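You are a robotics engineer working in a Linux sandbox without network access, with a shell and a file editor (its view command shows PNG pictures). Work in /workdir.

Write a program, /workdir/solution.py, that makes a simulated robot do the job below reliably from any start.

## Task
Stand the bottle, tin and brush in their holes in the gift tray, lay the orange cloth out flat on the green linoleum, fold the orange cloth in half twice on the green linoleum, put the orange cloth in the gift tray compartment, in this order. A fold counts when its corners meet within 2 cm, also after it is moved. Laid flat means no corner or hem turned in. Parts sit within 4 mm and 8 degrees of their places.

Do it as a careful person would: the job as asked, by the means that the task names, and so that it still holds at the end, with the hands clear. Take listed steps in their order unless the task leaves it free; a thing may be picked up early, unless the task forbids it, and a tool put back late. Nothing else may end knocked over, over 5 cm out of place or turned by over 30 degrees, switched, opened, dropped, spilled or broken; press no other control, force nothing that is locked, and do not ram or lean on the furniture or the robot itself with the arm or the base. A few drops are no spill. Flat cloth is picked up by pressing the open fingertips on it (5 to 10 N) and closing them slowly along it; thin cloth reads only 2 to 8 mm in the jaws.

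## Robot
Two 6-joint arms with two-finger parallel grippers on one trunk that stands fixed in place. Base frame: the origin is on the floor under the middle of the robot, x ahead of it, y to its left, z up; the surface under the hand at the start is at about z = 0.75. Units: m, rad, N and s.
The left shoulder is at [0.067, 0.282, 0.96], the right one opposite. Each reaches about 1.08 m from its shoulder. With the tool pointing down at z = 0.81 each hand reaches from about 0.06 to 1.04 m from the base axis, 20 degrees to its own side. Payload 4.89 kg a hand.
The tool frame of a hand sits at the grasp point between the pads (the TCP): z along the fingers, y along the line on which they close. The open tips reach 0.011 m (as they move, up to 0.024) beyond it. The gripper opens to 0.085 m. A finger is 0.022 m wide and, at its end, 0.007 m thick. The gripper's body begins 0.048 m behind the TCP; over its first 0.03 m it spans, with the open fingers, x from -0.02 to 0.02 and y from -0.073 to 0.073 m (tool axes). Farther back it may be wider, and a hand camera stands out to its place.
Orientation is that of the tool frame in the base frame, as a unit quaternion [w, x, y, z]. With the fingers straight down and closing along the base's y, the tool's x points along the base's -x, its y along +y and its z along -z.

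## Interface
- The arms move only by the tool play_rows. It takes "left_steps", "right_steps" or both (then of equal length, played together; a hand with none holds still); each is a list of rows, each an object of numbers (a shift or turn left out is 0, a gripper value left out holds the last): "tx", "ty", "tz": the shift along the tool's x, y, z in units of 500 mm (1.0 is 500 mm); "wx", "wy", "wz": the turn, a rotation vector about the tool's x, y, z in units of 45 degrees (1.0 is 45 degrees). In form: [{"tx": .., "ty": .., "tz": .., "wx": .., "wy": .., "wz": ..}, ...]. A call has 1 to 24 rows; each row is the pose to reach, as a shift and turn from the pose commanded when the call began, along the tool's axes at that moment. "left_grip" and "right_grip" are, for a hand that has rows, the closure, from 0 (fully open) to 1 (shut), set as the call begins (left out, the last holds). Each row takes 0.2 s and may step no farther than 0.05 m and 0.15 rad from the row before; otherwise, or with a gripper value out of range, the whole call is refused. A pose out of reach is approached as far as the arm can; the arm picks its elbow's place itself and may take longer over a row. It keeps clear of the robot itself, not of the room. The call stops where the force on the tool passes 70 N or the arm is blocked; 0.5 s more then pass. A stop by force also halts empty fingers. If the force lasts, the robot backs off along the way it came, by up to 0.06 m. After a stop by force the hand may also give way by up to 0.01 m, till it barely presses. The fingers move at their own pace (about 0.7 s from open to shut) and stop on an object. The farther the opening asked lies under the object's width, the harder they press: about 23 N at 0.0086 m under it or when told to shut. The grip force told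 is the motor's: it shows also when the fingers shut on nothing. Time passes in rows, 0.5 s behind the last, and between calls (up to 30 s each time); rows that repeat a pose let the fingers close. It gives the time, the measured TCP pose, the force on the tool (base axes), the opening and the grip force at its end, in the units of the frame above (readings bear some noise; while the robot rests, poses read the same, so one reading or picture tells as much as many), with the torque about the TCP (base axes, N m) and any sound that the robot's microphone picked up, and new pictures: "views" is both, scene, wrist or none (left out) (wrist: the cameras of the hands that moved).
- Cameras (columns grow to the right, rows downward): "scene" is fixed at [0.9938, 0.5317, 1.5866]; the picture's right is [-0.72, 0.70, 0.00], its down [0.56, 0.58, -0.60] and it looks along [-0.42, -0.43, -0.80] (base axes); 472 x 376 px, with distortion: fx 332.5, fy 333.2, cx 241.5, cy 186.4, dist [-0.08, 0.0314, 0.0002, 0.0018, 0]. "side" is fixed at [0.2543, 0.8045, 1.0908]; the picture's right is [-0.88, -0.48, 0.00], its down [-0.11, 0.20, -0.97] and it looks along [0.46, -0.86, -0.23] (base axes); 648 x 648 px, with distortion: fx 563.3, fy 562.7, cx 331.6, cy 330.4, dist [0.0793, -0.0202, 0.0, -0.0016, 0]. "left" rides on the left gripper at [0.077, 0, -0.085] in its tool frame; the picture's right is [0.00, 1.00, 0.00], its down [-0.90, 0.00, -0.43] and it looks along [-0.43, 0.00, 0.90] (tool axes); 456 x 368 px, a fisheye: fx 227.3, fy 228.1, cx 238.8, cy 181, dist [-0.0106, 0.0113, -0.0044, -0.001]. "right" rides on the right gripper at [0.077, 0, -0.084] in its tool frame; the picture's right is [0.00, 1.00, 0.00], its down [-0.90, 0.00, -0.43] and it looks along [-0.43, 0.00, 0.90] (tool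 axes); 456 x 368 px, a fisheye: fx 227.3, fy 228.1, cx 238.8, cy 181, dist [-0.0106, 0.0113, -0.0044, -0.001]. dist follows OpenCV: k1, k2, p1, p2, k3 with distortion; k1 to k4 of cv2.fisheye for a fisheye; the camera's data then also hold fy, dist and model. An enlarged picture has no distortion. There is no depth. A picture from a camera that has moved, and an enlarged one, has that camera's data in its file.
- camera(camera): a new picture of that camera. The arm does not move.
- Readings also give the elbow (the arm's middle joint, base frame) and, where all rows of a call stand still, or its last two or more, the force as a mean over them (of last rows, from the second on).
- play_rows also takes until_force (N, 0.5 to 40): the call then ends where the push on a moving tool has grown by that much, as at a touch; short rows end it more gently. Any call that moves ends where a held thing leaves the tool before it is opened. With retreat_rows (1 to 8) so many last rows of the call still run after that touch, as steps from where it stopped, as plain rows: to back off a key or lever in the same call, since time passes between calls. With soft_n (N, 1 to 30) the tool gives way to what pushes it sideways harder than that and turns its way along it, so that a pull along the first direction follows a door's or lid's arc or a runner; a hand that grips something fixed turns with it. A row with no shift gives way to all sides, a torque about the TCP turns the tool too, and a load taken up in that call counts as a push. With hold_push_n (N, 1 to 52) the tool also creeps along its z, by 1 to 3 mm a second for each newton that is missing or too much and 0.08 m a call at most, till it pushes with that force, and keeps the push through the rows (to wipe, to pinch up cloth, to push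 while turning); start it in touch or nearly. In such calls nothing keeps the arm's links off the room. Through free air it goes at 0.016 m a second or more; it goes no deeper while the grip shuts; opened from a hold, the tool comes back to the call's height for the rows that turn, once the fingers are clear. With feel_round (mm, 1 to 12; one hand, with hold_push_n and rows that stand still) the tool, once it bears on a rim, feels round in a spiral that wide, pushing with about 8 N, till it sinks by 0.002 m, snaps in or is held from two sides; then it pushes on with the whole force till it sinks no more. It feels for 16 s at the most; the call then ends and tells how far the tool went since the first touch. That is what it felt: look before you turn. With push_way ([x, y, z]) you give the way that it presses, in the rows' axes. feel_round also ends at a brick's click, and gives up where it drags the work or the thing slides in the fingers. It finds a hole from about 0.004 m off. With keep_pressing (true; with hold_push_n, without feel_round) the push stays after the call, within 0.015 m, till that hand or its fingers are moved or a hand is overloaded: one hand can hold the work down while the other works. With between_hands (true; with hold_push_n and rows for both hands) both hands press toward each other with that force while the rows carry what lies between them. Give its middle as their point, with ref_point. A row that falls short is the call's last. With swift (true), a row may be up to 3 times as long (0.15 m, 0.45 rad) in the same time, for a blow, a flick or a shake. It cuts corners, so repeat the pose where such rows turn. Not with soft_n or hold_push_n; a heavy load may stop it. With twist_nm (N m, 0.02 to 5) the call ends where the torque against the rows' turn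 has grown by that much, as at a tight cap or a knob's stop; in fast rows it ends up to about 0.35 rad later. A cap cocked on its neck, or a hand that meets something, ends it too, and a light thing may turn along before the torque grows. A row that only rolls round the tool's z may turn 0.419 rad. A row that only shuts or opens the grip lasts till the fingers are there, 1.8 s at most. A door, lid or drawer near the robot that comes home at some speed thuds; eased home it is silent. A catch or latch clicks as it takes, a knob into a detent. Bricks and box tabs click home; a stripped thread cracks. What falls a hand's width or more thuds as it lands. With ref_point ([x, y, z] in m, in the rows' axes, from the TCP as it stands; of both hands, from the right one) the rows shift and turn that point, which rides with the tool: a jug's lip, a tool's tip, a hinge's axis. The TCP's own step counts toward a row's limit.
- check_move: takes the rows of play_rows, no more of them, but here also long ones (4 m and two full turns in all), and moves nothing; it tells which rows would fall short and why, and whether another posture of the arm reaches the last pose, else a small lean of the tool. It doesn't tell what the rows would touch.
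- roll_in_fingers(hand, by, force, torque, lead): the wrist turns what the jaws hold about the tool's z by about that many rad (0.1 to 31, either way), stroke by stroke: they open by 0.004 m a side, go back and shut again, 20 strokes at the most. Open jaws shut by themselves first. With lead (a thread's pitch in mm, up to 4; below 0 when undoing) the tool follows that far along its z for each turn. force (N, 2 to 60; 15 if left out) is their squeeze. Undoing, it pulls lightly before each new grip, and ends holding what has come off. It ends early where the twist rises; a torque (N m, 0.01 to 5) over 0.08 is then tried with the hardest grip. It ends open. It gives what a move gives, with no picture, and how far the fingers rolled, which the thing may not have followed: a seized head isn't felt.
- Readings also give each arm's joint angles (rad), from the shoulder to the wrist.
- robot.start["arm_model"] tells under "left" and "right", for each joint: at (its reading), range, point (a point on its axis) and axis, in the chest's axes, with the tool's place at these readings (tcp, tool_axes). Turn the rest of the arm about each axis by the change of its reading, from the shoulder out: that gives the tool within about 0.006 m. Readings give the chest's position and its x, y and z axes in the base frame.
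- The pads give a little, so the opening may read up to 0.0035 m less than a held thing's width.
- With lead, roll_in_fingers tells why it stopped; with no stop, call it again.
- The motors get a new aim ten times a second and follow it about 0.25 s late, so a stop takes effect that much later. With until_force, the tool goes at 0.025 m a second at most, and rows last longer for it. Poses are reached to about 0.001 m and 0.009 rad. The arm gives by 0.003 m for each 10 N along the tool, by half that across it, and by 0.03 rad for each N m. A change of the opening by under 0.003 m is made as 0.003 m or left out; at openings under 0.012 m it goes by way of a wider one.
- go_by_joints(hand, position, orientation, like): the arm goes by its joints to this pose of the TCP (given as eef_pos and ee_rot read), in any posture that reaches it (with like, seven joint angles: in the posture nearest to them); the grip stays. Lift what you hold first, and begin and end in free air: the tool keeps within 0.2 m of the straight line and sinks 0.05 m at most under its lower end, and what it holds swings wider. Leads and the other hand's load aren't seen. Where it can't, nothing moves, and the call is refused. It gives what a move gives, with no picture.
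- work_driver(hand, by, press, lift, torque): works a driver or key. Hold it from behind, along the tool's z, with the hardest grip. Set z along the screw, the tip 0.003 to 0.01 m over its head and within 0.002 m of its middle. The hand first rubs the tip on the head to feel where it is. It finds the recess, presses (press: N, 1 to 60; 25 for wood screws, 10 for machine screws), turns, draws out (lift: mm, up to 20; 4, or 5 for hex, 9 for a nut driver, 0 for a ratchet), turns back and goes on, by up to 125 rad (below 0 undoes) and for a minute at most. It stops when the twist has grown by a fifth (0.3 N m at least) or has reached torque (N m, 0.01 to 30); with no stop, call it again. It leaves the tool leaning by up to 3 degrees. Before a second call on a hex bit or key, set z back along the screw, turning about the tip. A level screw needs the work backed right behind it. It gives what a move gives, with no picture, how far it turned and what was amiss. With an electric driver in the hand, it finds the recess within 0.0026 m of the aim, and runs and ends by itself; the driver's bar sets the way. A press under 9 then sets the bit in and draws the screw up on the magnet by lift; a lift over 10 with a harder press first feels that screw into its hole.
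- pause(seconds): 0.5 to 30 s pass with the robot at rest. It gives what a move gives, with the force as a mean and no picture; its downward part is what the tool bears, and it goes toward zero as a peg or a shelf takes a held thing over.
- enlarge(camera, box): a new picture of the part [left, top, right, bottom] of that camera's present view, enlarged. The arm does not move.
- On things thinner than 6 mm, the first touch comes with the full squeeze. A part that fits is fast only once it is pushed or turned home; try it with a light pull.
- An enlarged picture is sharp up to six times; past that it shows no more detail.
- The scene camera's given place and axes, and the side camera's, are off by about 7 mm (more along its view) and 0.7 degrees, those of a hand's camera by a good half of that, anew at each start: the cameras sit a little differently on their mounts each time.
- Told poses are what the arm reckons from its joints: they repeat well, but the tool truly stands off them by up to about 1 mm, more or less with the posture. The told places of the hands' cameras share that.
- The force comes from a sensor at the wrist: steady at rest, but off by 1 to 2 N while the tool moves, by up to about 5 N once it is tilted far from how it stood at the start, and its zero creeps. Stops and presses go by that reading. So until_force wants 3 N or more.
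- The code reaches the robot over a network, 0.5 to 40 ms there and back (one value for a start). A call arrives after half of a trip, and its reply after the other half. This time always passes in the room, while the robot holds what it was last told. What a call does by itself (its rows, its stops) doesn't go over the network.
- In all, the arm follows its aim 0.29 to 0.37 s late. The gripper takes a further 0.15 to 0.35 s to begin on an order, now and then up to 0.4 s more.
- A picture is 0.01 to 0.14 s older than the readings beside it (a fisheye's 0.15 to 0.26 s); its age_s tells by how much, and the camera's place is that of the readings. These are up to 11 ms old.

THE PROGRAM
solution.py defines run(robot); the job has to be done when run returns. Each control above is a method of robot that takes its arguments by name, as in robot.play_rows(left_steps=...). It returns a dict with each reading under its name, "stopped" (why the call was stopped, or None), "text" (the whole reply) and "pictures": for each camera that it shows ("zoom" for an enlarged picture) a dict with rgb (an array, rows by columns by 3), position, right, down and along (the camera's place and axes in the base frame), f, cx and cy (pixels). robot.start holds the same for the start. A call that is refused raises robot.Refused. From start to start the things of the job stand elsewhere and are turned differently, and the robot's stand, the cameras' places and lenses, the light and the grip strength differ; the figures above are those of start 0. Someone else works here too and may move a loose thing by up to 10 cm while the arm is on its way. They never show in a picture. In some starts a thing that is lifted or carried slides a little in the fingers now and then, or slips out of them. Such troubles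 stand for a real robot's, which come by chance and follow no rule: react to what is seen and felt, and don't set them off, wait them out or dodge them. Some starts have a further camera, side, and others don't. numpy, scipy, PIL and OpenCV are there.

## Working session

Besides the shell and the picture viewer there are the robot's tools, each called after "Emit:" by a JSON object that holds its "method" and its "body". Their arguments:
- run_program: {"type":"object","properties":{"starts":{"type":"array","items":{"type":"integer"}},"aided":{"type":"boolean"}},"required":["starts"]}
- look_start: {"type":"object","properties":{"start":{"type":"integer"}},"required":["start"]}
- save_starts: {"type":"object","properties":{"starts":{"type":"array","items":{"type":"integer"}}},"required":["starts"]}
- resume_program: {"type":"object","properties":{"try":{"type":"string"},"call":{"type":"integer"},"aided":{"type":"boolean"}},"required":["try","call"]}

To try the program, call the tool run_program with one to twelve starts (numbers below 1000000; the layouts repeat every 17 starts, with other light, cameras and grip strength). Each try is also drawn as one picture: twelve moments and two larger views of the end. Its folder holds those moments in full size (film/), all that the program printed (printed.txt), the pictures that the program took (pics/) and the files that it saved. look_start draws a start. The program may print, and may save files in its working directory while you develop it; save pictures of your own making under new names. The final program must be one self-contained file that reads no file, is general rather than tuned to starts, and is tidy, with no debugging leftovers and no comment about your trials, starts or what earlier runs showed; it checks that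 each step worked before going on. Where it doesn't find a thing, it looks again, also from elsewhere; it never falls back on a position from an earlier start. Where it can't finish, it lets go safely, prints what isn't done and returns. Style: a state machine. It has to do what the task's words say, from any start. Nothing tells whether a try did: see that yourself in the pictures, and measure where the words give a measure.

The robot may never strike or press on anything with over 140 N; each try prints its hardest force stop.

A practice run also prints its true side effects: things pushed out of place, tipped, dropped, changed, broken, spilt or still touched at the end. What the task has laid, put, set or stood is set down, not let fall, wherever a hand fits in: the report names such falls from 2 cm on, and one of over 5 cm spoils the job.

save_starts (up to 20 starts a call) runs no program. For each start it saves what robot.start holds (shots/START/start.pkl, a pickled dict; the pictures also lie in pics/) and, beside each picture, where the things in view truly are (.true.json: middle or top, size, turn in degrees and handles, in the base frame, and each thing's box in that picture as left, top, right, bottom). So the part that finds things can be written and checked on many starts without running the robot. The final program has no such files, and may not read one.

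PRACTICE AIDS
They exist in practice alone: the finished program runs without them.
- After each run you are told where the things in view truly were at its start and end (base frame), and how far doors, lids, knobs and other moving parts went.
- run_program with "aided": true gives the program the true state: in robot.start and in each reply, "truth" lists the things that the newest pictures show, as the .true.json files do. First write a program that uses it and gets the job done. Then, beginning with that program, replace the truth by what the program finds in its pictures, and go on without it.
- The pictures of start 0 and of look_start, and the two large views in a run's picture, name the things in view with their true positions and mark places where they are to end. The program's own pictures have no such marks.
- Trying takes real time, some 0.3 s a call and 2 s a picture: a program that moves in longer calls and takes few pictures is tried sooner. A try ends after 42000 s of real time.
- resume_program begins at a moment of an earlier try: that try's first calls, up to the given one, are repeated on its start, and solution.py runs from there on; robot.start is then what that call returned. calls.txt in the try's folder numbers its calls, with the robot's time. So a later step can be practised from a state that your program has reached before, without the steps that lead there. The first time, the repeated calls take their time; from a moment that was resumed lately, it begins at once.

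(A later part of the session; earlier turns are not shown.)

```bash
cd /workdir/dev; cat fold.py job.py
```

```text
# ---------------------------------------------------------------- folding the cloth and putting it away

OVERHANG, DIP, SPLAY = 0.026, 0.35, 1.2
SLACK = 0.007  # Cloth that lies loose is this much shorter than cloth that is drawn out.
LANDING_DIPS = (0.65, 0.8, 0.98)
HALF_DIAGONAL = DIAGONAL / 4  # Of the cloth folded twice.


def scooping(hand):
    """How a hand comes in from the side, along the table's edge."""
    return facing(way(-SIDE[hand] * SPLAY), DIP, -SIDE[hand])


def flip(hand, start, end, dip):
    """The way of a hand's finger tips through a fold; it turns over with its corner and lands at this dip."""
    halfway = leaned(tool(SIDE[hand] * np.pi / 2), (0, -SIDE[hand]), 1.1)
    landed = facing(way(np.pi + SIDE[hand] * SPLAY), dip, SIDE[hand])
    turns = Slerp([0, 0.5, 1], Rotation.from_matrix([scooping(hand), halfway, landed]))
    arc = ((0, 0, 0), (0.1, 0.25, 0.1), (0.25, 0.58, 0.25), (0.5, 0.82, 0.5), (0.75, 0.62, 0.75), (0.9, 0.3, 0.9), (1, 0, 1))
    return [(at(start + (end - start) * t, TABLE + 0.016 + 0.004 * t + rise * norm(end - start) / 2), turns(turned).as_matrix())
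            for t, rise, turned in arc]


def swept(path):
    """The room that the shut gripper takes up along such a way, and as it is drawn out at the end."""
    tips, rot = path[-1]
    path = path + [(tips - at(unit(rot[:2, 2]), 0) * 0.036, rot)]
    return np.vstack([placed(gripper_balls(0.015), *by_tips(*leg)) for leg in path])


class Folder:
    """Takes the cloth by its faces where it is slid over the table's edge, which leaves no pleats in it."""

    def __init__(self, cloth):
        self.cloth, self.bench, self.arms = cloth, cloth.bench, cloth.arms
        self.open_way = None

    def needed_room(self):
        """The room beside the cloth's place that laying out and folding take up, as balls."""
        points, _ = rim((CLOTH / 2, CLOTH / 2), self.cloth.place, 0.02)
        start = np.array([self.bench.edge - 0.014, self.cloth.place[1] - CLOTH / 2 + 0.022])
        balls = swept(flip("right", start, start + AHEAD * (CLOTH - 0.02), LANDING_DIPS[-1])) + (0, 0, 0, 0.008)
        return np.vstack([np.c_[points, np.tile((TABLE + 0.12, 0.1), (len(points), 1))], balls[balls[:, 2] < TABLE + 0.15]])

    def _to_edge(self, sheet, side):
        """Slides the cloth until the side from this corner to the one before it overhangs the table's edge evenly.

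        Gives the view of it there, and its length from each hand's corner to the far end.
        """
        edge, quad = self.bench.edge, np.roll(sheet.quad, -side, 0)
        lengths = dict.fromkeys(HANDS, CLOTH)
        for _ in range(6):
            if quad[:, 0].min() > edge + 0.004:
                lengths = dict(right=norm(quad[0] - quad[1]) + SLACK, left=norm(quad[3] - quad[2]) + SLACK)
            for hand, near, far in (("right", 0, 1), ("left", 3, 2)):
                quad[near] = quad[far] + unit(quad[near] - quad[far]) * lengths[hand]
            if np.abs(edge - quad[[0, 3], 0] - OVERHANG).max() < 0.004 and abs(quad[:, 1].mean() - self.cloth.place[1]) < 0.015:
                return sheet, lengths
            turn = wrap(np.pi / 2 - heading(quad[3] - quad[0]))
            goal = np.array([edge + np.mean(list(lengths.values())) / 2 - OVERHANG + 0.04 * (abs(turn) > 0.3), self.cloth.place[1]])
            self.cloth.glide(quad.mean(0), goal, turn)
            area, sheet = sheet.area, self.cloth.view("left", goal, 0.18)
            if abs(sheet.area / area - 1) > 0.15:
                raise Trouble("the cloth has not slid as a whole")
            quad = sheet.quad.copy()
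        raise Trouble("the cloth does not come to lie at the table's edge")

    def _under(self, rots, tips, opening, **step):
        """The poses with the tip of each hand's lower finger at its point."""
        for hand, rot in rots.items():
            step[hand] = (tips[hand] - rot[:, 2] * tip_reach(opening) + rot[:, 1] * np.sign(rot[2, 1]) * opening / 2, rot)
        return step

    def _scoop_ends(self, places):
        """Comes in from both sides under the overhanging hem and takes its ends by their faces."""
        rots = {h: scooping(h) for h in HANDS}

        def under(back, out, z, opening, **step):
            x = self.bench.edge - 0.011 * np.sin(SPLAY) - out
            tips = {h: np.array([x, places[h], TABLE + z]) - at(unit(rots[h][:2, 2]), 0) * back for h in HANDS}
            return self._under(rots, tips, opening, **step)

        self.bench.travel(0.058, **under(0.05, 0.003, 0.06, 0.058))
        self.bench.move(under(0.05, 0.003, -0.028, 0.058))
        self.bench.move(under(0, 0.003, -0.028, 0.058, step=0.02))
        self.cloth.holding = list(HANDS)
        self.arms.go(under(0, 0.004, -0.004, 0.016, step=0.005), opening=0.016)
        self.arms.go(under(0, 0.004, 0, 0), rest=2, opening=0)
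        self.cloth.check_hold()

    def _flips(self, starts, ends):
        """The stops of both hands through a fold, landing as flat as there is room."""
        paths = [max((flip(h, starts[h], ends[h], dip) for dip in LANDING_DIPS),
                     key=lambda path: min(0.008, clearance(swept(path), self.bench.things))) for h in HANDS]
        return [dict(zip(HANDS, legs)) for legs in zip(*paths)]

    def _drift(self, hand, corner):
        """How far the corner that a hand is making for has been dragged."""
        out = np.array([1, SIDE[hand]])
        try:
            sheet = self.cloth.read(self.bench.eyes.wide(hand), corner - 0.02 * out, 0.06)
        except NotSeen:
            return np.zeros(2)
        return np.clip(sheet.corner_near(corner, out) - corner, -0.035, 0.02)

    def fold(self, sheet, side):
        """Lays the corners of one side, from this corner to the one before it, on those of the opposite side."""
        arms, edge = self.arms, self.bench.edge
        sheet, lengths = self._to_edge(sheet, side)
        far = dict(left=sheet.quad[2], right=sheet.quad[1])
        brink = sheet.line[np.abs(sheet.line[:, 0] - edge - 0.014) < 0.008, 1]
        hems = {h: np.median(brink[SIDE[h] * (brink - sheet.middle[1]) > 0]) for h in HANDS}
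        self._scoop_ends({h: hems[h] - SIDE[h] * 0.022 for h in HANDS})
        starts, ends = {h: arms.tips(h)[:2] - (0, SIDE[h] * 0.001) for h in HANDS}, {}
        for hand, start in starts.items():
            axis = unit(far[hand] - (edge + 0.014, hems[hand]))
            ends[hand] = start + axis * (2 * (far[hand] - start) @ axis - lengths[hand])
        self.cloth.carry(*self._flips(starts, ends)[:5], step=0.025)
        ends = {h: ends[h] + self._drift(h, far[h]) for h in HANDS}
        stretch = max(0, norm(ends["left"] - ends["right"]) - norm(starts["left"] - starts["right"]))
        ends = {h: ends[h] - (0, SIDE[h] * stretch / 2) for h in HANDS}
        self.cloth.carry(*self._flips(starts, ends)[5:], step=0.025)
        self.cloth.release({h: -0.036 * unit(arms.rot(h)[:2, 2]) for h in HANDS})
        self.cloth.seen_at = (far["left"] + far["right"]) / 2 - AHEAD * CLOTH / 4
        self.open_way = np.pi / 4

    def corner_to_edge(self, sheet):
        """Slides the folded cloth until its four loose corners point over the table's edge; gives its pose there."""
        y = max(0.05, self.bench.lino[1] + 0.05)
        for _ in range(4):
            middle = sheet.quad.mean(0)
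            aim = self.open_way + np.mean([wrap(heading(xy - middle) - self.open_way, np.pi / 2) for xy in sheet.quad])
            turn, self.open_way = wrap(np.pi - aim), np.pi
            if abs(turn) < 0.12:
                goal = np.array([self.bench.edge + HALF_DIAGONAL - 0.045, y])
                self.cloth.glide(middle, goal, turn, 0.05)
                return Pose(goal, np.pi / 4)
            goal = np.array([self.bench.edge + HALF_DIAGONAL + 0.012, y])
            self.cloth.glide(middle, goal, turn * 1.03, 0.05)
            sheet = self.cloth.view("left", goal, 0.14)
            if not sheet.is_folded(CLOTH / 2, CLOTH / 2):
                raise Trouble("the folded cloth has not slid as a whole")
        raise Trouble("the folded cloth does not turn")

    def scoop_corner(self, y):
        """Takes the overhanging corner by its faces with the right hand, lifting it on the lower finger."""
        rots = dict(right=facing(AHEAD, DIP, 1))
        under = lambda out, z, opening, **step: self._under(
            rots, dict(right=np.array([self.bench.edge - out, y, TABLE + z])), opening, **step)
        self.bench.travel(FULL_OPENING, **under(0.056, 0.06, FULL_OPENING), **self.cloth.idle("right"))
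        self.bench.move(under(0.066, -0.05, FULL_OPENING), under(0.008, -0.05, FULL_OPENING, step=0.02),
                        under(0.009, -0.012, FULL_OPENING, step=0.02))
        self.cloth.holding = ["right"]
        for opening, out, z in ((0.05, 0.007, -0.008), (0.02, 0.007, -0.004), (0, 0.004, 0)):
            self.arms.go(under(out, z, opening), rest=2, opening=opening)
        self.cloth.check_hold()

    def way_in(self, things, depth=0.037):
        """The roomiest way of laying the cloth, held at this depth by a corner, along a diagonal of the compartment:
        the room, the way from that corner inward, the hand's orientation and the path of its finger tips."""
        tray, length, ways = things["tray"], 2 * HALF_DIAGONAL - depth, []
        around = {name: pose for name, pose in things.items() if name not in ("tray", "stack")}
        for inward in way(tray.yaw + np.pi / 4 + np.arange(4) * np.pi / 2).T:
            end = tray.world(COMPARTMENT[0]) + inward * (0.008 - HALF_DIAGONAL + depth)
            path = [at(end + inward * ahead, TRAY_FLOOR + z) for ahead, z in (
                (length + 0.02, length + 0.04), (length - 0.02, length - 0.005), (length * 0.4, length * 0.5), (0, 0.016))]
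            for dip in (0.88, 1.05, 1.2) * bool(inward[0] > -0.4):
                rot = facing(inward, dip, 1)
                room = min(self.bench.room("right", *by_tips(point, rot), 0.015, around)
                           for point in (*path, path[-1] + at(-depth * inward, 0.016)))
                ways.append((min(room, 0.012) + 0.002 * inward[0] - 0.01 * dip, len(ways), room, inward, rot, path))
        return max(ways)[2:]

    def lay_in(self):
        """Hangs the folded cloth from its corner and lays it down in the compartment."""
        arms = self.arms
        _, inward, rot, path = self.way_in(self.bench.things)
        start, level = arms.tips("right"), facing(AHEAD, 0.88, 1)
        legs = ((start + UP * 0.02, arms.rot("right")), (start + (0.05, 0, 0.11), level),
                (at(start + (0.12, 0, 0), path[0][2]), level), (path[0], rot))
        self.cloth.carry(*[dict(right=leg) for leg in legs], step=0.03, rest=3)
        self.cloth.carry(*[dict(right=(point, rot)) for point in path[1:]], step=0.025)
        self.cloth.release(dict(right=-0.039 * inward), 0.016)
        self.cloth.seen_at = self.bench.things["tray"].world(COMPARTMENT[0])


# ---------------------------------------------------------------- the job

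class State(Enum):
    """The steps of the job: what each has to bring about, and how often it may be entered."""
    SURVEY = ("finding the things", 3)
    SET_UPRIGHT = ("standing a fallen part up", 12)
    STAND_PARTS = ("standing the parts in their holes", 30)
    MAKE_ROOM = ("clearing the linoleum", 8)
    LAY_FLAT = ("laying the cloth out flat", 70)
    FOLD_ONCE = ("the first fold", 10)
    FOLD_TWICE = ("the second fold", 6)
    STOW = ("putting the cloth in the compartment", 5)
    TIDY_UP = ("putting the tray back and checking it", 8)
    DONE = ("done", 0)


class Job:
    """Each state's method does a step, checks it and gives the next state; after trouble the hands let go and the
    state is entered again."""

    def __init__(self, robot):
        self.robot, self.bench = robot, Bench(robot)
        self.tray, self.cloth = Tray(self.bench), Cloth(self.bench)
        self.spreader, self.folder = Spreader(self.cloth), Folder(self.cloth)
        self.sheet, self.stowed = None, False

    def run(self):
        state, visits = State.SURVEY, Counter()
        while state is not State.DONE and visits[state] < state.value[1]:
            visits[state] += 1
            try:
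                state = getattr(self, state.name.lower())()
            except Exception as trouble:
                print(f"Trouble with {state.value[0]}: {trouble}.")
                self.let_go()
        self.withdraw()
        if state is not State.DONE:
            steps = list(State)
            print("Not done: " + ", ".join(step.value[0] for step in steps[steps.index(state):-1]) + ".")

    def let_go(self):
        self.sheet = None
        for action in (self.tray.let_go, self.cloth.let_go, self.raise_hands):
            try:
                action()
            except Exception as trouble:
                print(f"Trouble with letting go: {trouble}.")

    def raise_hands(self):
        arms = self.bench.arms
        for hand in HANDS:
            if arms.pos(hand)[2] < TABLE + 0.12 and not self.tray.grasp:
                arms.grip([hand], min(arms.opening(hand) + 0.016, FULL_OPENING))
                if arms.pos(hand)[2] < TABLE + 0.03 and arms.rot(hand)[2, 2] > -0.5:
                    arms.go({hand: (arms.pos(hand) - at(unit(arms.rot(hand)[:2, 2]), 0) * 0.05, None)})
                self.bench.lift_off([hand], TABLE + 0.14 - arms.pos(hand)[2])
            if arms.spare_reach(hand, arms.pos(hand), arms.rot(hand)) < 0.01:
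                arms.go({hand: (arms.pos(hand) + at(arms.homeward(hand, arms.pos(hand)) * 0.05, 0.01), None)})

    def withdraw(self):
        try:
            if self.bench.lino is not None:
                self.bench.travel(**{h: self.bench.parked(h) for h in HANDS})
        except (Trouble, self.robot.Refused) as trouble:
            print(f"Trouble with withdrawing: {trouble}.")

    def view_cloth(self):
        """The newest view of the cloth, if nothing has touched it since; else a new one, with all of it on the table."""
        sheet, self.sheet = self.sheet or self.cloth.look(), None
        if sheet.line[:, 0].min() < self.bench.edge + 0.002:
            self.cloth.shove(sheet, AHEAD * 0.06)
            sheet = self.cloth.look()
        return sheet

    def survey(self):
        self.bench.find_lino()
        self.bench.survey()
        self.bench.find_edge()
        return State.STAND_PARTS

    def set_upright(self):
        name = self.tray.next_part()
        if self.tray.measure(name).fall:
            self.tray.turn_over(name)
        return State.STAND_PARTS

    def stand_parts(self):
        tray, name = self.tray, self.tray.next_part()
        if name is None:
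            return State.TIDY_UP if self.stowed else State.MAKE_ROOM
        tray.find(name)
        short = lambda pose: tray.lack_of_reach(pose, [middle for middle, _ in HOLES.values()])
        if short(self.bench.things["tray"]) > 0.008 and tray.free_shift(short).any():
            tray.slide(tray.free_shift(short))
            tray.find(name)
        pose = tray.measure(name)
        if pose.fall:
            return State.SET_UPRIGHT
        if pose.base > TRAY_FLOOR:
            tray.take_out(name)
            return State.STAND_PARTS
        tray.take(name)
        tray.set_in()
        if not tray.stands(name):
            raise Trouble(f"the {name} does not stand in its hole")
        return State.STAND_PARTS

    def make_room(self):
        tray, needed = self.tray, self.folder.needed_room()
        fault = lambda pose: max(0, -clearance(needed, tray.solids(pose))) + 0.3 * tray.lack_of_reach(pose, [COMPARTMENT[0]])
        tray.find()
        for _ in range(2):
            shift = tray.free_shift(fault)
            if fault(self.bench.things["tray"]) > 0.005 and norm(shift) > 0.015:
                tray.slide(shift)
        return State.LAY_FLAT

    def lay_flat(self):
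        sheet = self.view_cloth()
        if self.spreader.lies_flat(sheet):
            self.sheet = sheet
            return State.FOLD_ONCE
        self.spreader.improve(sheet)
        return State.LAY_FLAT

    def fold_once(self):
        sheet = self.view_cloth()
        if not sheet.is_flat(0.014):
            return State.LAY_FLAT
        if self.spreader.quarters_due:  # On the far side, the corners that the fingers have bent up will point into the folds.
            self.spreader.turn(sheet, self.spreader.quarters_due)
            return State.FOLD_ONCE
        self.folder.fold(sheet, 0)
        self.sheet = self.cloth.look()
        return State.FOLD_TWICE

    def fold_twice(self):
        sheet = self.view_cloth()
        if not sheet.is_folded(CLOTH, CLOTH / 2):
            self.sheet = sheet
            return State.LAY_FLAT
        self.folder.fold(sheet, 3 if sheet.sides[0] < sheet.sides[1] else 0)
        self.sheet = self.cloth.look()
        return State.STOW

    def stow(self):
        sheet, things = self.view_cloth(), self.bench.things
        if not sheet.is_folded(CLOTH / 2, CLOTH / 2):
            return State.MAKE_ROOM
        if self.cloth.on_tray(sheet):
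            return State.TIDY_UP
        things["stack"] = self.folder.corner_to_edge(sheet)
        try:
            self.bring_back(lambda pose: max(0, 0.006 - self.folder.way_in(dict(things, **self.tray.solids(pose)))[0]))
        finally:
            stack = things.pop("stack")
        self.folder.scoop_corner(stack.xy[1])
        self.folder.lay_in()
        return State.TIDY_UP

    def bring_back(self, fault):
        """Slides the tray back to where it stood, or as near to that as its pose there has no fault."""
        tray = self.tray
        tray.find()
        for _ in range(2):
            home = self.bench.things["tray"].xy - tray.shifted
            shift = tray.free_shift(lambda pose: 0.3 * norm(pose.xy - home) + fault(pose))
            if norm(shift) > 0.025:
                tray.slide(shift)

    def tidy_up(self):
        things, middle, size = self.bench.things, *COMPARTMENT
        self.bring_back(lambda pose: 0)
        try:
            sheet = self.cloth.view("right", things["tray"].world(middle), 0.15, TRAY_FLOOR + 0.008)
        except NotSeen:
            return State.STOW
        self.stowed = sheet.is_folded(CLOTH / 2, CLOTH / 2, 0.015) and self.cloth.on_tray(sheet)
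        if not self.stowed:
            return State.STOW
        if outside(things["tray"].local(sheet.line), size, middle).max() > -0.002:
            self.cloth.glide(sheet.middle, things["tray"].world(middle), opening=0.05, level=TRAY_FLOOR)
            return State.TIDY_UP
        return State.DONE if all(self.tray.stands(name) for name in PARTS) else State.STAND_PARTS


def run(robot):
    Job(robot).run()
```

```bash
cd /workdir/dev; cat core.py clothvis.py
```

```text
import time
from collections import Counter, namedtuple
from enum import Enum
from functools import lru_cache

import cv2
import numpy as np
from scipy import ndimage
from scipy.optimize import least_squares
from scipy.spatial.transform import Rotation, Slerp

HANDS = ("left", "right")
SIDE = dict(left=1, right=-1)
UP = np.array([0.0, 0.0, 1.0])
AHEAD = np.array([1.0, 0.0])
DOWN = np.diag([-1.0, 1.0, -1.0])
FULL_OPENING = 0.0853
TABLE = 0.75


# ---------------------------------------------------------------- geometry

def unit(v):
    v = np.asarray(v, float)
    return v / (np.linalg.norm(v) + 1e-12)


def norm(v):
    return float(np.linalg.norm(v))


def heading(v):
    return float(np.arctan2(v[1], v[0]))


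def way(angle):
    return np.array([np.cos(angle), np.sin(angle)])


def across(v):
    """The vector turned a quarter turn to the left."""
    return np.array([-v[1], v[0]])


def wrap(angle, period=2 * np.pi):
    return (angle + period / 2) % period - period / 2


def at(xy, z):
    return np.array([xy[0], xy[1], z], float)


def spin(rotvec):
    return Rotation.from_rotvec(rotvec).as_matrix()


def tool(yaw=0.0, pitch=0.0):
    """Fingers down, turned by yaw and swung forward by pitch about the line on which they close."""
    return spin(UP * yaw) @ spin([0, -pitch, 0]) @ DOWN


def leaned(rot, toward, angle):
    """The orientation with the fingers swung by angle toward a level direction."""
    return spin(-angle * at(across(unit(toward)), 0)) @ rot


def facing(toward, dip, camera):
    """Fingers one over the other, pointing along a level direction and dipped; the camera to the left (1) or right (-1)."""
    return leaned(tool(heading(toward) - camera * np.pi / 2), toward, np.pi / 2 - dip)


def yaw_of(rot):
    return wrap(heading(rot[:, 1]) - np.pi / 2)


def turn_between(start, end):
    """The turn from one orientation to another in tool axes, the way round that the wrist can go."""
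    turn = Rotation.from_matrix(start.T @ end).as_rotvec()
    swing = yaw_of(end) - yaw_of(start)
    if abs(swing) > 2 and (start @ turn)[2] * swing < 0:
        turn = turn * (1 - 2 * np.pi / norm(turn))
    return turn


def between(one, other):
    """Poses all along the straight way from one to another."""
    shift, turn = other[0] - one[0], turn_between(one[1], other[1])
    count = int(max(norm(shift) / 0.025, norm(turn) / 0.25)) + 2
    return [(one[0] + shift * t, one[1] @ spin(turn * t)) for t in np.linspace(0, 1, count)]


def tip_reach(opening):
    """How far the finger tips stand out beyond the TCP at this opening."""
    return float(np.interp(opening, [0, 0.02, 0.038, 0.06, 0.08, 0.0853],
                           [0.0245, 0.0245, 0.023, 0.0193, 0.013, 0.011]))


def gripper_boxes(opening):
    """One half of the gripper as boxes: spans along the tool's x, y and z."""
    w, tip = opening / 2, tip_reach(opening)
    return [((-0.011, 0.011), (w, w + 0.007), (tip - 0.04, tip)),
            ((-0.011, 0.011), (w, w + 0.015), (tip - 0.04, tip - 0.018)),
            ((-0.018, 0.018), (w, w + 0.030), (tip - 0.06, tip - 0.040)),
            ((-0.02, 0.02), (0, max(0.062, w + 0.031)), (-0.078, -0.048))]


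def lattice(spans, spacing=0.01):
    axes = [np.linspace(low, high, int((high - low) / spacing) + 2) for low, high in spans]
    return np.stack(np.meshgrid(*axes), -1).reshape(-1, len(spans))


@lru_cache(maxsize=None)
def gripper_balls(opening):
    """The gripper and its camera as balls in the tool's axes: rows of x, y, z and radius."""
    half = np.vstack([lattice(box) for box in gripper_boxes(opening)])
    skin = np.c_[np.vstack([half, half * [1, -1, 1]]), np.zeros(2 * len(half))]
    shaft = [(0, 0, -z, 0.045) for z in np.arange(0.1, 0.26, 0.03)]
    return np.vstack([skin, (0.077, 0, -0.095, 0.028), (0.045, 0, -0.1, 0.025), shaft])


def placed(balls, pos, rot):
    return np.c_[pos + balls[:, :3] @ rot.T, balls[:, 3]]


# ---------------------------------------------------------------- arms

class Arms:
    """Moves both arms in base coordinates and keeps the newest readings."""

    def __init__(self, robot):
        self.robot = robot
        self.last = robot.start
        self.moved = False
        self.links = {h: self._links(h) for h in HANDS}

    def _links(self, hand):
        model = self.robot.start["arm_model"][hand]
        point = np.array(model["point"]) + self.robot.start["chest position"]
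        side = unit(model["axis"][1])
        flat = lambda v: norm(v - side * (v @ side))
        return dict(base=point[0], offset=float((point[6] - point[0]) @ side),
                    upper=flat(point[3] - point[0]), fore=flat(point[4] - point[3]),
                    wrist=flat(point[6] - point[4] - UP * (point[6][2] - point[4][2])),
                    hand=float(point[4][2] - model["tcp"][2] - self.robot.start["chest position"][2]))

    def _wrist(self, hand, pos, rot):
        """Where the forearm ends, the way from there to the wrist, and the way from the wrist to the tool's axis."""
        link = self.links[hand]
        wrist = np.asarray(pos) - link["hand"] * rot[:, 2]
        out = (wrist - link["base"])[:2]
        side = at(across(way(heading(out) - np.arcsin(np.clip(link["offset"] / norm(out), -1, 1)))), 0)
        ahead = unit(np.cross(rot[:, 2], side)) * link["wrist"]
        return wrist - link["offset"] * side - ahead, link["offset"] * side, ahead

    def spare_reach(self, hand, pos, rot):
        """How much farther the arm could stretch at this pose; below 0 it is out of reach."""
        link = self.links[hand]
        return link["upper"] + link["fore"] - norm(self._wrist(hand, pos, rot)[0] - link["base"])

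    def homeward(self, hand, xy):
        return unit(self.links[hand]["base"][:2] - xy[:2])

    def body(self, hand, pos, rot, opening):
        """The gripper, its camera, the wrist and the forearm at a pose as balls: rows of x, y, z and radius."""
        link, (end, side, ahead) = self.links[hand], self._wrist(hand, pos, rot)
        span = link["base"] - end
        bend = np.arccos(min(1, (link["fore"] ** 2 + span @ span - link["upper"] ** 2) / (2 * link["fore"] * norm(span))))
        back = spin(unit(np.cross(span, UP)) * bend) @ unit(span)
        wrist = [end + side * t for t in np.arange(-0.2, 1.2, 0.15)] + [end + side + ahead / 2]
        wrist += [end + back * t for t in np.arange(0.04, 0.3, 0.04)]
        return np.vstack([placed(gripper_balls(round(opening, 3)), pos, rot), np.c_[wrist, np.full(len(wrist), 0.045)]])

    def pos(self, hand):
        return np.array(self.last[hand + "_eef_pos"], float)

    def rot(self, hand):
        w, x, y, z = self.last[hand + "_ee_rot"]
        return Rotation.from_quat([x, y, z, w]).as_matrix()

    def opening(self, hand):
        return float(self.last[hand + "_width"])

    def force(self, hand):
        return np.array(self.last[hand + "_force"], float)

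    def tips(self, hand):
        return self.pos(hand) + self.rot(hand)[:, 2] * tip_reach(self.opening(hand))

    def call(self, name, **args):
        reply = getattr(self.robot, name)(**args)
        if "left_eef_pos" in reply:
            self.last = reply
        self.moved = name == "play_rows"
        return reply

    def _rows(self, hand, poses):
        pos, rot = self.pos(hand), self.rot(hand)
        rows = []
        for p, r in poses:
            shift = rot.T @ (p - pos) / 0.5
            turn = Rotation.from_matrix(rot.T @ r).as_rotvec() / (np.pi / 4)
            rows.append(dict(zip(("tx", "ty", "tz", "wx", "wy", "wz"), map(float, np.r_[shift, turn]))))
        return rows

    @staticmethod
    def _grips(hands, opening):
        if opening is None:
            return {}
        if not isinstance(opening, dict):
            opening = dict.fromkeys(hands, opening)
        return {h + "_grip": float(np.clip(1 - w / FULL_OPENING, 0, 1)) for h, w in opening.items()}

    def go(self, *stops, step=0.047, rest=0, opening=None, **options):
        """Goes through the stops: dicts of hand -> (position, orientation or None), with a step of their own if given."""
        hands = [h for h in HANDS if any(h in stop for stop in stops)]
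        now = {h: (self.pos(h), self.rot(h)) for h in hands}
        path = {h: [] for h in hands}
        for stop in stops:
            legs, count = {}, 0
            for h in hands:
                p, r = stop.get(h, now[h])
                p, r = np.asarray(p, float), now[h][1] if r is None else r
                turn = turn_between(now[h][1], r)
                legs[h] = (now[h], p - now[h][0], turn)
                rows = max(norm(p - now[h][0]) / stop.get("step", step), norm(turn) / (0.3 if options.get("swift") else 0.14))
                count = max(count, int(np.ceil(rows - 0.01)))
                now[h] = (p, r)
            for h, ((p, r), shift, turn) in legs.items():
                path[h] += [(p + shift * k / count, r @ spin(turn * k / count)) for k in range(1, count + 1)]
        for h in hands:
            path[h] += [now[h]] * max(rest, not path[h])
        for first in range(0, len(path[hands[0]]), 24):
            rows = {h + "_steps": self._rows(h, path[h][first:first + 24]) for h in hands}
            reply = self.call("play_rows", **rows, **self._grips(hands, opening), **options)
            if reply.get("stopped"):
                break
            opening = None
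        return reply

    def grip(self, hands, opening, rows=1, **options):
        steps = {h + "_steps": [{}] * rows for h in hands}
        return self.call("play_rows", **steps, **self._grips(hands, opening), **options)


# ---------------------------------------------------------------- pictures

def project(pic, points):
    """The pixels at which points of the base frame appear in a picture."""
    d = np.asarray(points, float) - pic["position"]
    x, y, z = d @ pic["right"], d @ pic["down"], d @ pic["along"]
    k = pic.get("dist")
    if pic.get("model") == "fisheye":
        r = np.hypot(x, y) + 1e-12
        t = np.arctan2(r, z)
        t = t * np.polyval([k[3], k[2], k[1], k[0], 1], t * t)
        u, v = x / r * t, y / r * t
    else:
        z = np.maximum(z, 1e-3)
        u, v = x / z, y / z
        if k is not None:
            r2 = np.minimum(u * u + v * v, 4)
            gain = np.polyval([k[4], k[1], k[0], 1], r2)
            u, v = (u * gain + 2 * k[2] * u * v + k[3] * (r2 + 2 * u * u),
                    v * gain + k[2] * (r2 + 2 * v * v) + 2 * k[3] * u * v)
    return np.stack([pic["cx"] + pic["f"] * u, pic["cy"] + pic.get("fy", pic["f"]) * v], -1)


class Plan:
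    """A picture redrawn as seen from straight above on one level: rows follow x, columns y."""

    def __init__(self, pic, centre, half, z, cell=0.001):
        half = np.broadcast_to(half, 2)
        self.origin, self.cell, self.z = np.asarray(centre[:2], float) - half, cell, z
        self.eye = np.asarray(pic["position"])
        rows, cols = np.mgrid[:int(2 * half[0] / cell) + 1, :int(2 * half[1] / cell) + 1]
        self.xy = self.place(np.stack([cols, rows], -1))
        self.uv = project(pic, np.dstack([self.xy, np.full(rows.shape, z)])).astype(np.float32)
        self.rgb = self.redraw(pic["rgb"])
        self.seen = self.redraw(pic.get("free", np.ones(pic["rgb"].shape[:2])).astype(np.float32)) > 0.99

    def redraw(self, image):
        return cv2.remap(np.ascontiguousarray(image), self.uv[..., 0], self.uv[..., 1], cv2.INTER_LINEAR)

    def place(self, pixels):
        return self.origin + np.asarray(pixels, float)[..., ::-1] * self.cell

    def crossings(self, z):
        """Where the lines of sight to its places cross another level."""
        return self.eye[:2] + (self.xy - self.eye[:2]) * (self.eye[2] - z) / (self.eye[2] - self.z)

    def pixel(self, xy):
        return ((np.asarray(xy, float)[..., :2] - self.origin) / self.cell)[..., ::-1]

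    def sample(self, image, xy):
        pixels = self.pixel(xy)
        return ndimage.map_coordinates(image.astype(np.float32), [pixels[..., 1].ravel(), pixels[..., 0].ravel()],
                                       order=1).reshape(pixels.shape[:-1])


def tints(rgb, blur=0.8):
    """Redness, yellowness and brightness of each pixel."""
    smooth = cv2.GaussianBlur(rgb.astype(np.float32), (0, 0), blur) + 2
    r, g, b = np.moveaxis(np.log(smooth), -1, 0)
    return np.dstack([r - g, g - b, np.log(smooth.max(-1))])


def free_view(pic, pos, rot, opening):
    """The pixels of a hand's picture that its own gripper does not cover."""
    free = np.ones(pic["rgb"].shape[:2], np.uint8)
    for box in gripper_boxes(opening):
        grid = lattice(np.array(box) + [-0.002, 0.002])
        for side in (1, -1):
            pixels = np.clip(project(pic, pos + (grid * [1, side, 1]) @ rot.T), -2e4, 2e4)
            cv2.fillConvexPoly(free, cv2.convexHull(pixels.astype(np.int32)), 0)
    return (free > 0) & (cv2.blur(pic["rgb"].max(-1), (3, 3)) > 6)


# ---------------------------------------------------------------- seeing the cloth

DIAGONAL = CLOTH * np.sqrt(2)

Hold = namedtuple("Hold", "xy inward flaw")


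def fit_line(points):
    middle = points.mean(0)
    direction = np.linalg.svd(points - middle, full_matrices=False)[2][0]
    return middle, direction * np.sign(direction @ (points[-1] - points[0]))


def cloth_mask(plan, pic, lino, tray):
    """The largest orange patch of a plan; on the linoleum a paler tint will do than over the wooden tray."""
    red, yellow, bright = np.moveaxis(plan.redraw(tints(pic["rgb"])) - pic["lino"], -1, 0)
    on_lino = outside(plan.xy, (LINO, LINO), lino) < -0.004
    oak = np.minimum(*(outside(tray.local(plan.crossings(z)), TRAY_HALF) for z in (TABLE, TRAY_TOP))) < 0.008
    least = np.where(oak, np.where(bright > -0.05, 0.88, 1.25), np.where(on_lino, 0.62, 0.88))
    warm = (red + yellow > least) & (yellow > 0.15) & plan.seen
    labels, count = ndimage.label(ndimage.binary_opening(warm))
    orange = ndimage.sum((red > 0.62) & (yellow > 0.45) & (bright > -0.35), labels, np.arange(count + 1))
    orange[0] = 0
    disc = cv2.getStructuringElement(cv2.MORPH_ELLIPSE, (2 * int(0.006 / plan.cell) + 1,) * 2)
    mask = cv2.morphologyEx((labels == np.argmax(orange)).astype(np.uint8), cv2.MORPH_CLOSE, disc)
    return ndimage.binary_fill_holes(mask) & (orange.max() * plan.cell ** 2 > 0.002)


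class Corner:
    """A place where the cloth's outline turns sharply; its hems are the two ways along the outline."""

    def __init__(self, sheet, index):
        self.index, runs = index, [sheet.straight_run(index, sense) for sense in (1, -1)]
        (a, u), (b, v) = [fit_line(sheet.stretch(index, sense * 3, sense * min(run, 34))) for sense, run in zip((1, -1), runs)]
        tip = a + u * np.linalg.lstsq(np.c_[u, -v], b - a, rcond=None)[0][0]
        self.blunt = float(np.linalg.norm(sheet.line - tip, axis=1).min())
        self.xy = tip if self.blunt < 0.004 else sheet.line[index]
        self.hems, self.inward, self.run = (u, v), unit(u + v), min(runs) / 1000
        self.angle = float(np.arccos(np.clip(u @ v, -1, 1)))
        patch = self.xy + lattice([(0.003, 0.03)] * 2, 0.002) @ np.array([u, v])
        self.shading = float(np.std(sheet.plan.sample(sheet.bright, patch)))
        self.flaw = (abs(self.angle - np.pi / 2) / 0.25 + max(0, self.blunt - 0.002) / 0.0015
                     + self.shading / 0.08 + max(0, 0.05 - self.run) / 0.02)


class Sheet:
    """The cloth as a picture shows it: its outline in steps of a millimetre, with the cloth on its left, and the
    quadrangle nearest to that, with its sides, what is cut off its corners and how far the outline bulges from it."""

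    def __init__(self, pic, centre, half, z, lino, tray):
        self.plan = plan = Plan(pic, centre, half, z)
        self.mask = cloth_mask(plan, pic, lino, tray)
        self.area = float(self.mask.sum()) * plan.cell ** 2
        if not self.area:
            raise NotSeen("the cloth is not in the picture")
        self.bright = plan.redraw(tints(pic["rgb"], 1.5)[..., 2])
        border = max(cv2.findContours(self.mask.astype(np.uint8), cv2.RETR_EXTERNAL, cv2.CHAIN_APPROX_NONE)[0], key=len)
        line = ndimage.gaussian_filter1d(plan.place(border[:, 0]), 1.0, axis=0, mode="wrap")
        if np.sum(line[:, 0] * np.roll(line[:, 1], -1) - line[:, 1] * np.roll(line[:, 0], -1)) < 0:
            line = line[::-1]
        line = np.vstack([line, line[:1]])
        run = np.r_[0, np.cumsum(np.linalg.norm(np.diff(line, axis=0), axis=1))]
        self.line = np.stack([np.interp(np.arange(0, run[-1], 0.001), run, line[:, k]) for k in (0, 1)], -1)
        self.middle = plan.xy[self.mask].mean(0)
        self.hidden = plan.sample(ndimage.minimum_filter(plan.seen, 9, mode="constant"), self.line) < 0.5
        ahead, behind = np.roll(self.line, -12, 0) - self.line, self.line - np.roll(self.line, 12, 0)
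        turn = np.arctan2(behind[:, 0] * ahead[:, 1] - behind[:, 1] * ahead[:, 0], np.sum(ahead * behind, 1))
        sharp = (turn > 0.6) & (turn == ndimage.maximum_filter1d(turn, 21, mode="wrap")) & ~self.hidden
        self.corners = [Corner(self, int(i)) for i in np.flatnonzero(sharp)]
        self.quad = self._quad()
        sides = np.roll(self.quad, -1, 0) - self.quad
        self.sides = np.linalg.norm(sides, axis=1)
        self.skew = wrap(heading(sides[0] - sides[2] - across(sides[1] - sides[3])), np.pi / 2)
        self.cuts = np.array([np.linalg.norm(self.line - xy, axis=1).min() for xy in self.quad])
        self.bulge = np.abs(np.min([(self.line - xy) @ across(unit(side)) for xy, side in zip(self.quad, sides)], 0)).max()

    def stretch(self, index, first, last):
        """A piece of the outline, counted from index."""
        return self.line[(index + np.arange(first, last, np.sign(last - first))) % len(self.line)]

    def straight_run(self, index, sense):
        """For how many millimetres from index on the outline stays near a straight chord."""
        best = 8
        for count in range(12, min(300, len(self.line) // 2), 4):
            part = self.stretch(index, 3 * sense, count * sense)
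            if np.abs((part - part[0]) @ across(unit(part[-1] - part[0]))).max() > 0.002 + count * 2.7e-5:
                break
            best = count
        return best

    def _quad(self):
        """Where the sides of a four-sided outline would meet, against the clock from the near right corner."""
        box = cv2.boxPoints(cv2.minAreaRect(self.line.astype(np.float32) * 1000)) / 1000
        box = box[np.argsort([heading(p - box.mean(0)) for p in box])]
        corners = []
        for k, point in enumerate(box):
            ways, offsets = [unit(box[(k + sense) % 4] - point) for sense in (1, -1)], []
            for u, v in (ways, ways[::-1]):
                along, deep = (self.line - point) @ u, (self.line - point) @ v
                near = deep[(0.018 < along) & (along < 0.07) & (deep < 0.04)]
                offsets.append(v * (np.median(near) if len(near) else 0.04))
            corners.append(point + sum(offsets))
        return np.array(corners)

    def is_spread(self):
        """Whether the cloth lies mostly open, in four sides."""
        return self.area > 0.6 * CLOTH ** 2 and self.sides.min() > 0.6 * CLOTH and self.sides.max() < CLOTH + 0.02

    def is_open(self):
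        """Whether the cloth lies as a square, though a corner or hem may be turned in."""
        return self.area > 0.84 * CLOTH ** 2 and self.sides.min() > CLOTH - 0.04 and self.sides.max() < CLOTH + 0.012

    def is_flat(self, play):
        """Whether no corner or hem is turned in; the play allows for creases, which shorten the cloth a little."""
        return (self.is_open() and self.area > (0.945 - 4 * play) * CLOTH ** 2 and self.sides.min() > CLOTH - 0.011 - play
                and max(self.cuts.max(), self.bulge) < 0.0065 + play / 2 and not self.hidden.any())

    def is_folded(self, length, width, play=0.0):
        """Whether the outline is that of a rectangle whose layers cover one another."""
        sides = np.sort(self.sides)
        fits = lambda two, size: size - 0.018 - play < two[0] and two[1] < size + 0.009 + play
        return fits(sides[:2], width) and fits(sides[2:], length) and self.area > 0.86 * (length - play) * (width - play)

    def corner_near(self, xy, out):
        """The place of a corner near xy whose hems run along x and y and face the ways that the signs of out give."""
        along = np.roll(self.line, -4, 0) - np.roll(self.line, 4, 0)
        outward, corner = -across(along.T).T / 0.008 * out, np.array(xy)
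        for reach in (0.08, 0.045):
            near = ~self.hidden & (np.linalg.norm(self.line - corner, axis=1) < reach)
            for axis in (0, 1):
                hem = self.line[near & (outward[:, axis] > 0.88), axis]
                if len(hem) > 12:
                    corner[axis] = np.median(hem)
        return corner

    def holds(self):
        """Places at which to take hold: the corners and, as a last choice, other outermost points of the outline."""
        holds = [Hold(c.xy, c.inward, min(c.flaw, 5)) for c in self.corners]
        hull = cv2.convexHull(self.line.astype(np.float32) * 1000)
        for index in range(0, len(self.line), 25):
            xy, along = fit_line(self.stretch(index, -14, 15))
            outermost = cv2.pointPolygonTest(hull, tuple(xy * 1000), True) < 6
            if outermost and not self.hidden[index] and all(norm(xy - hold.xy) > 0.02 for hold in holds):
                holds.append(Hold(self.line[index], across(along), 7))
        return holds

    def hems(self):
        """Hems that lie out between two clean corners, the best first; of each the corner to the left comes first."""
        hems = []
        for left in self.corners:
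            for right in self.corners:
                span = left.xy - right.xy
                facing = min(max(u @ unit(span) for u in right.hems), max(-u @ unit(span) for u in left.hems))
                doubt = max(left.flaw, right.flaw) + (CLOTH - norm(span)) / 0.02
                if CLOTH - 0.05 < norm(span) < CLOTH + 0.015 and span[1] > 0.6 * norm(span) and facing > 0.9 and doubt < 4:
                    hems.append((doubt - 5 * (left.xy + right.xy)[0], len(hems), left, right))
        return [hem[2:] for hem in sorted(hems)]
```

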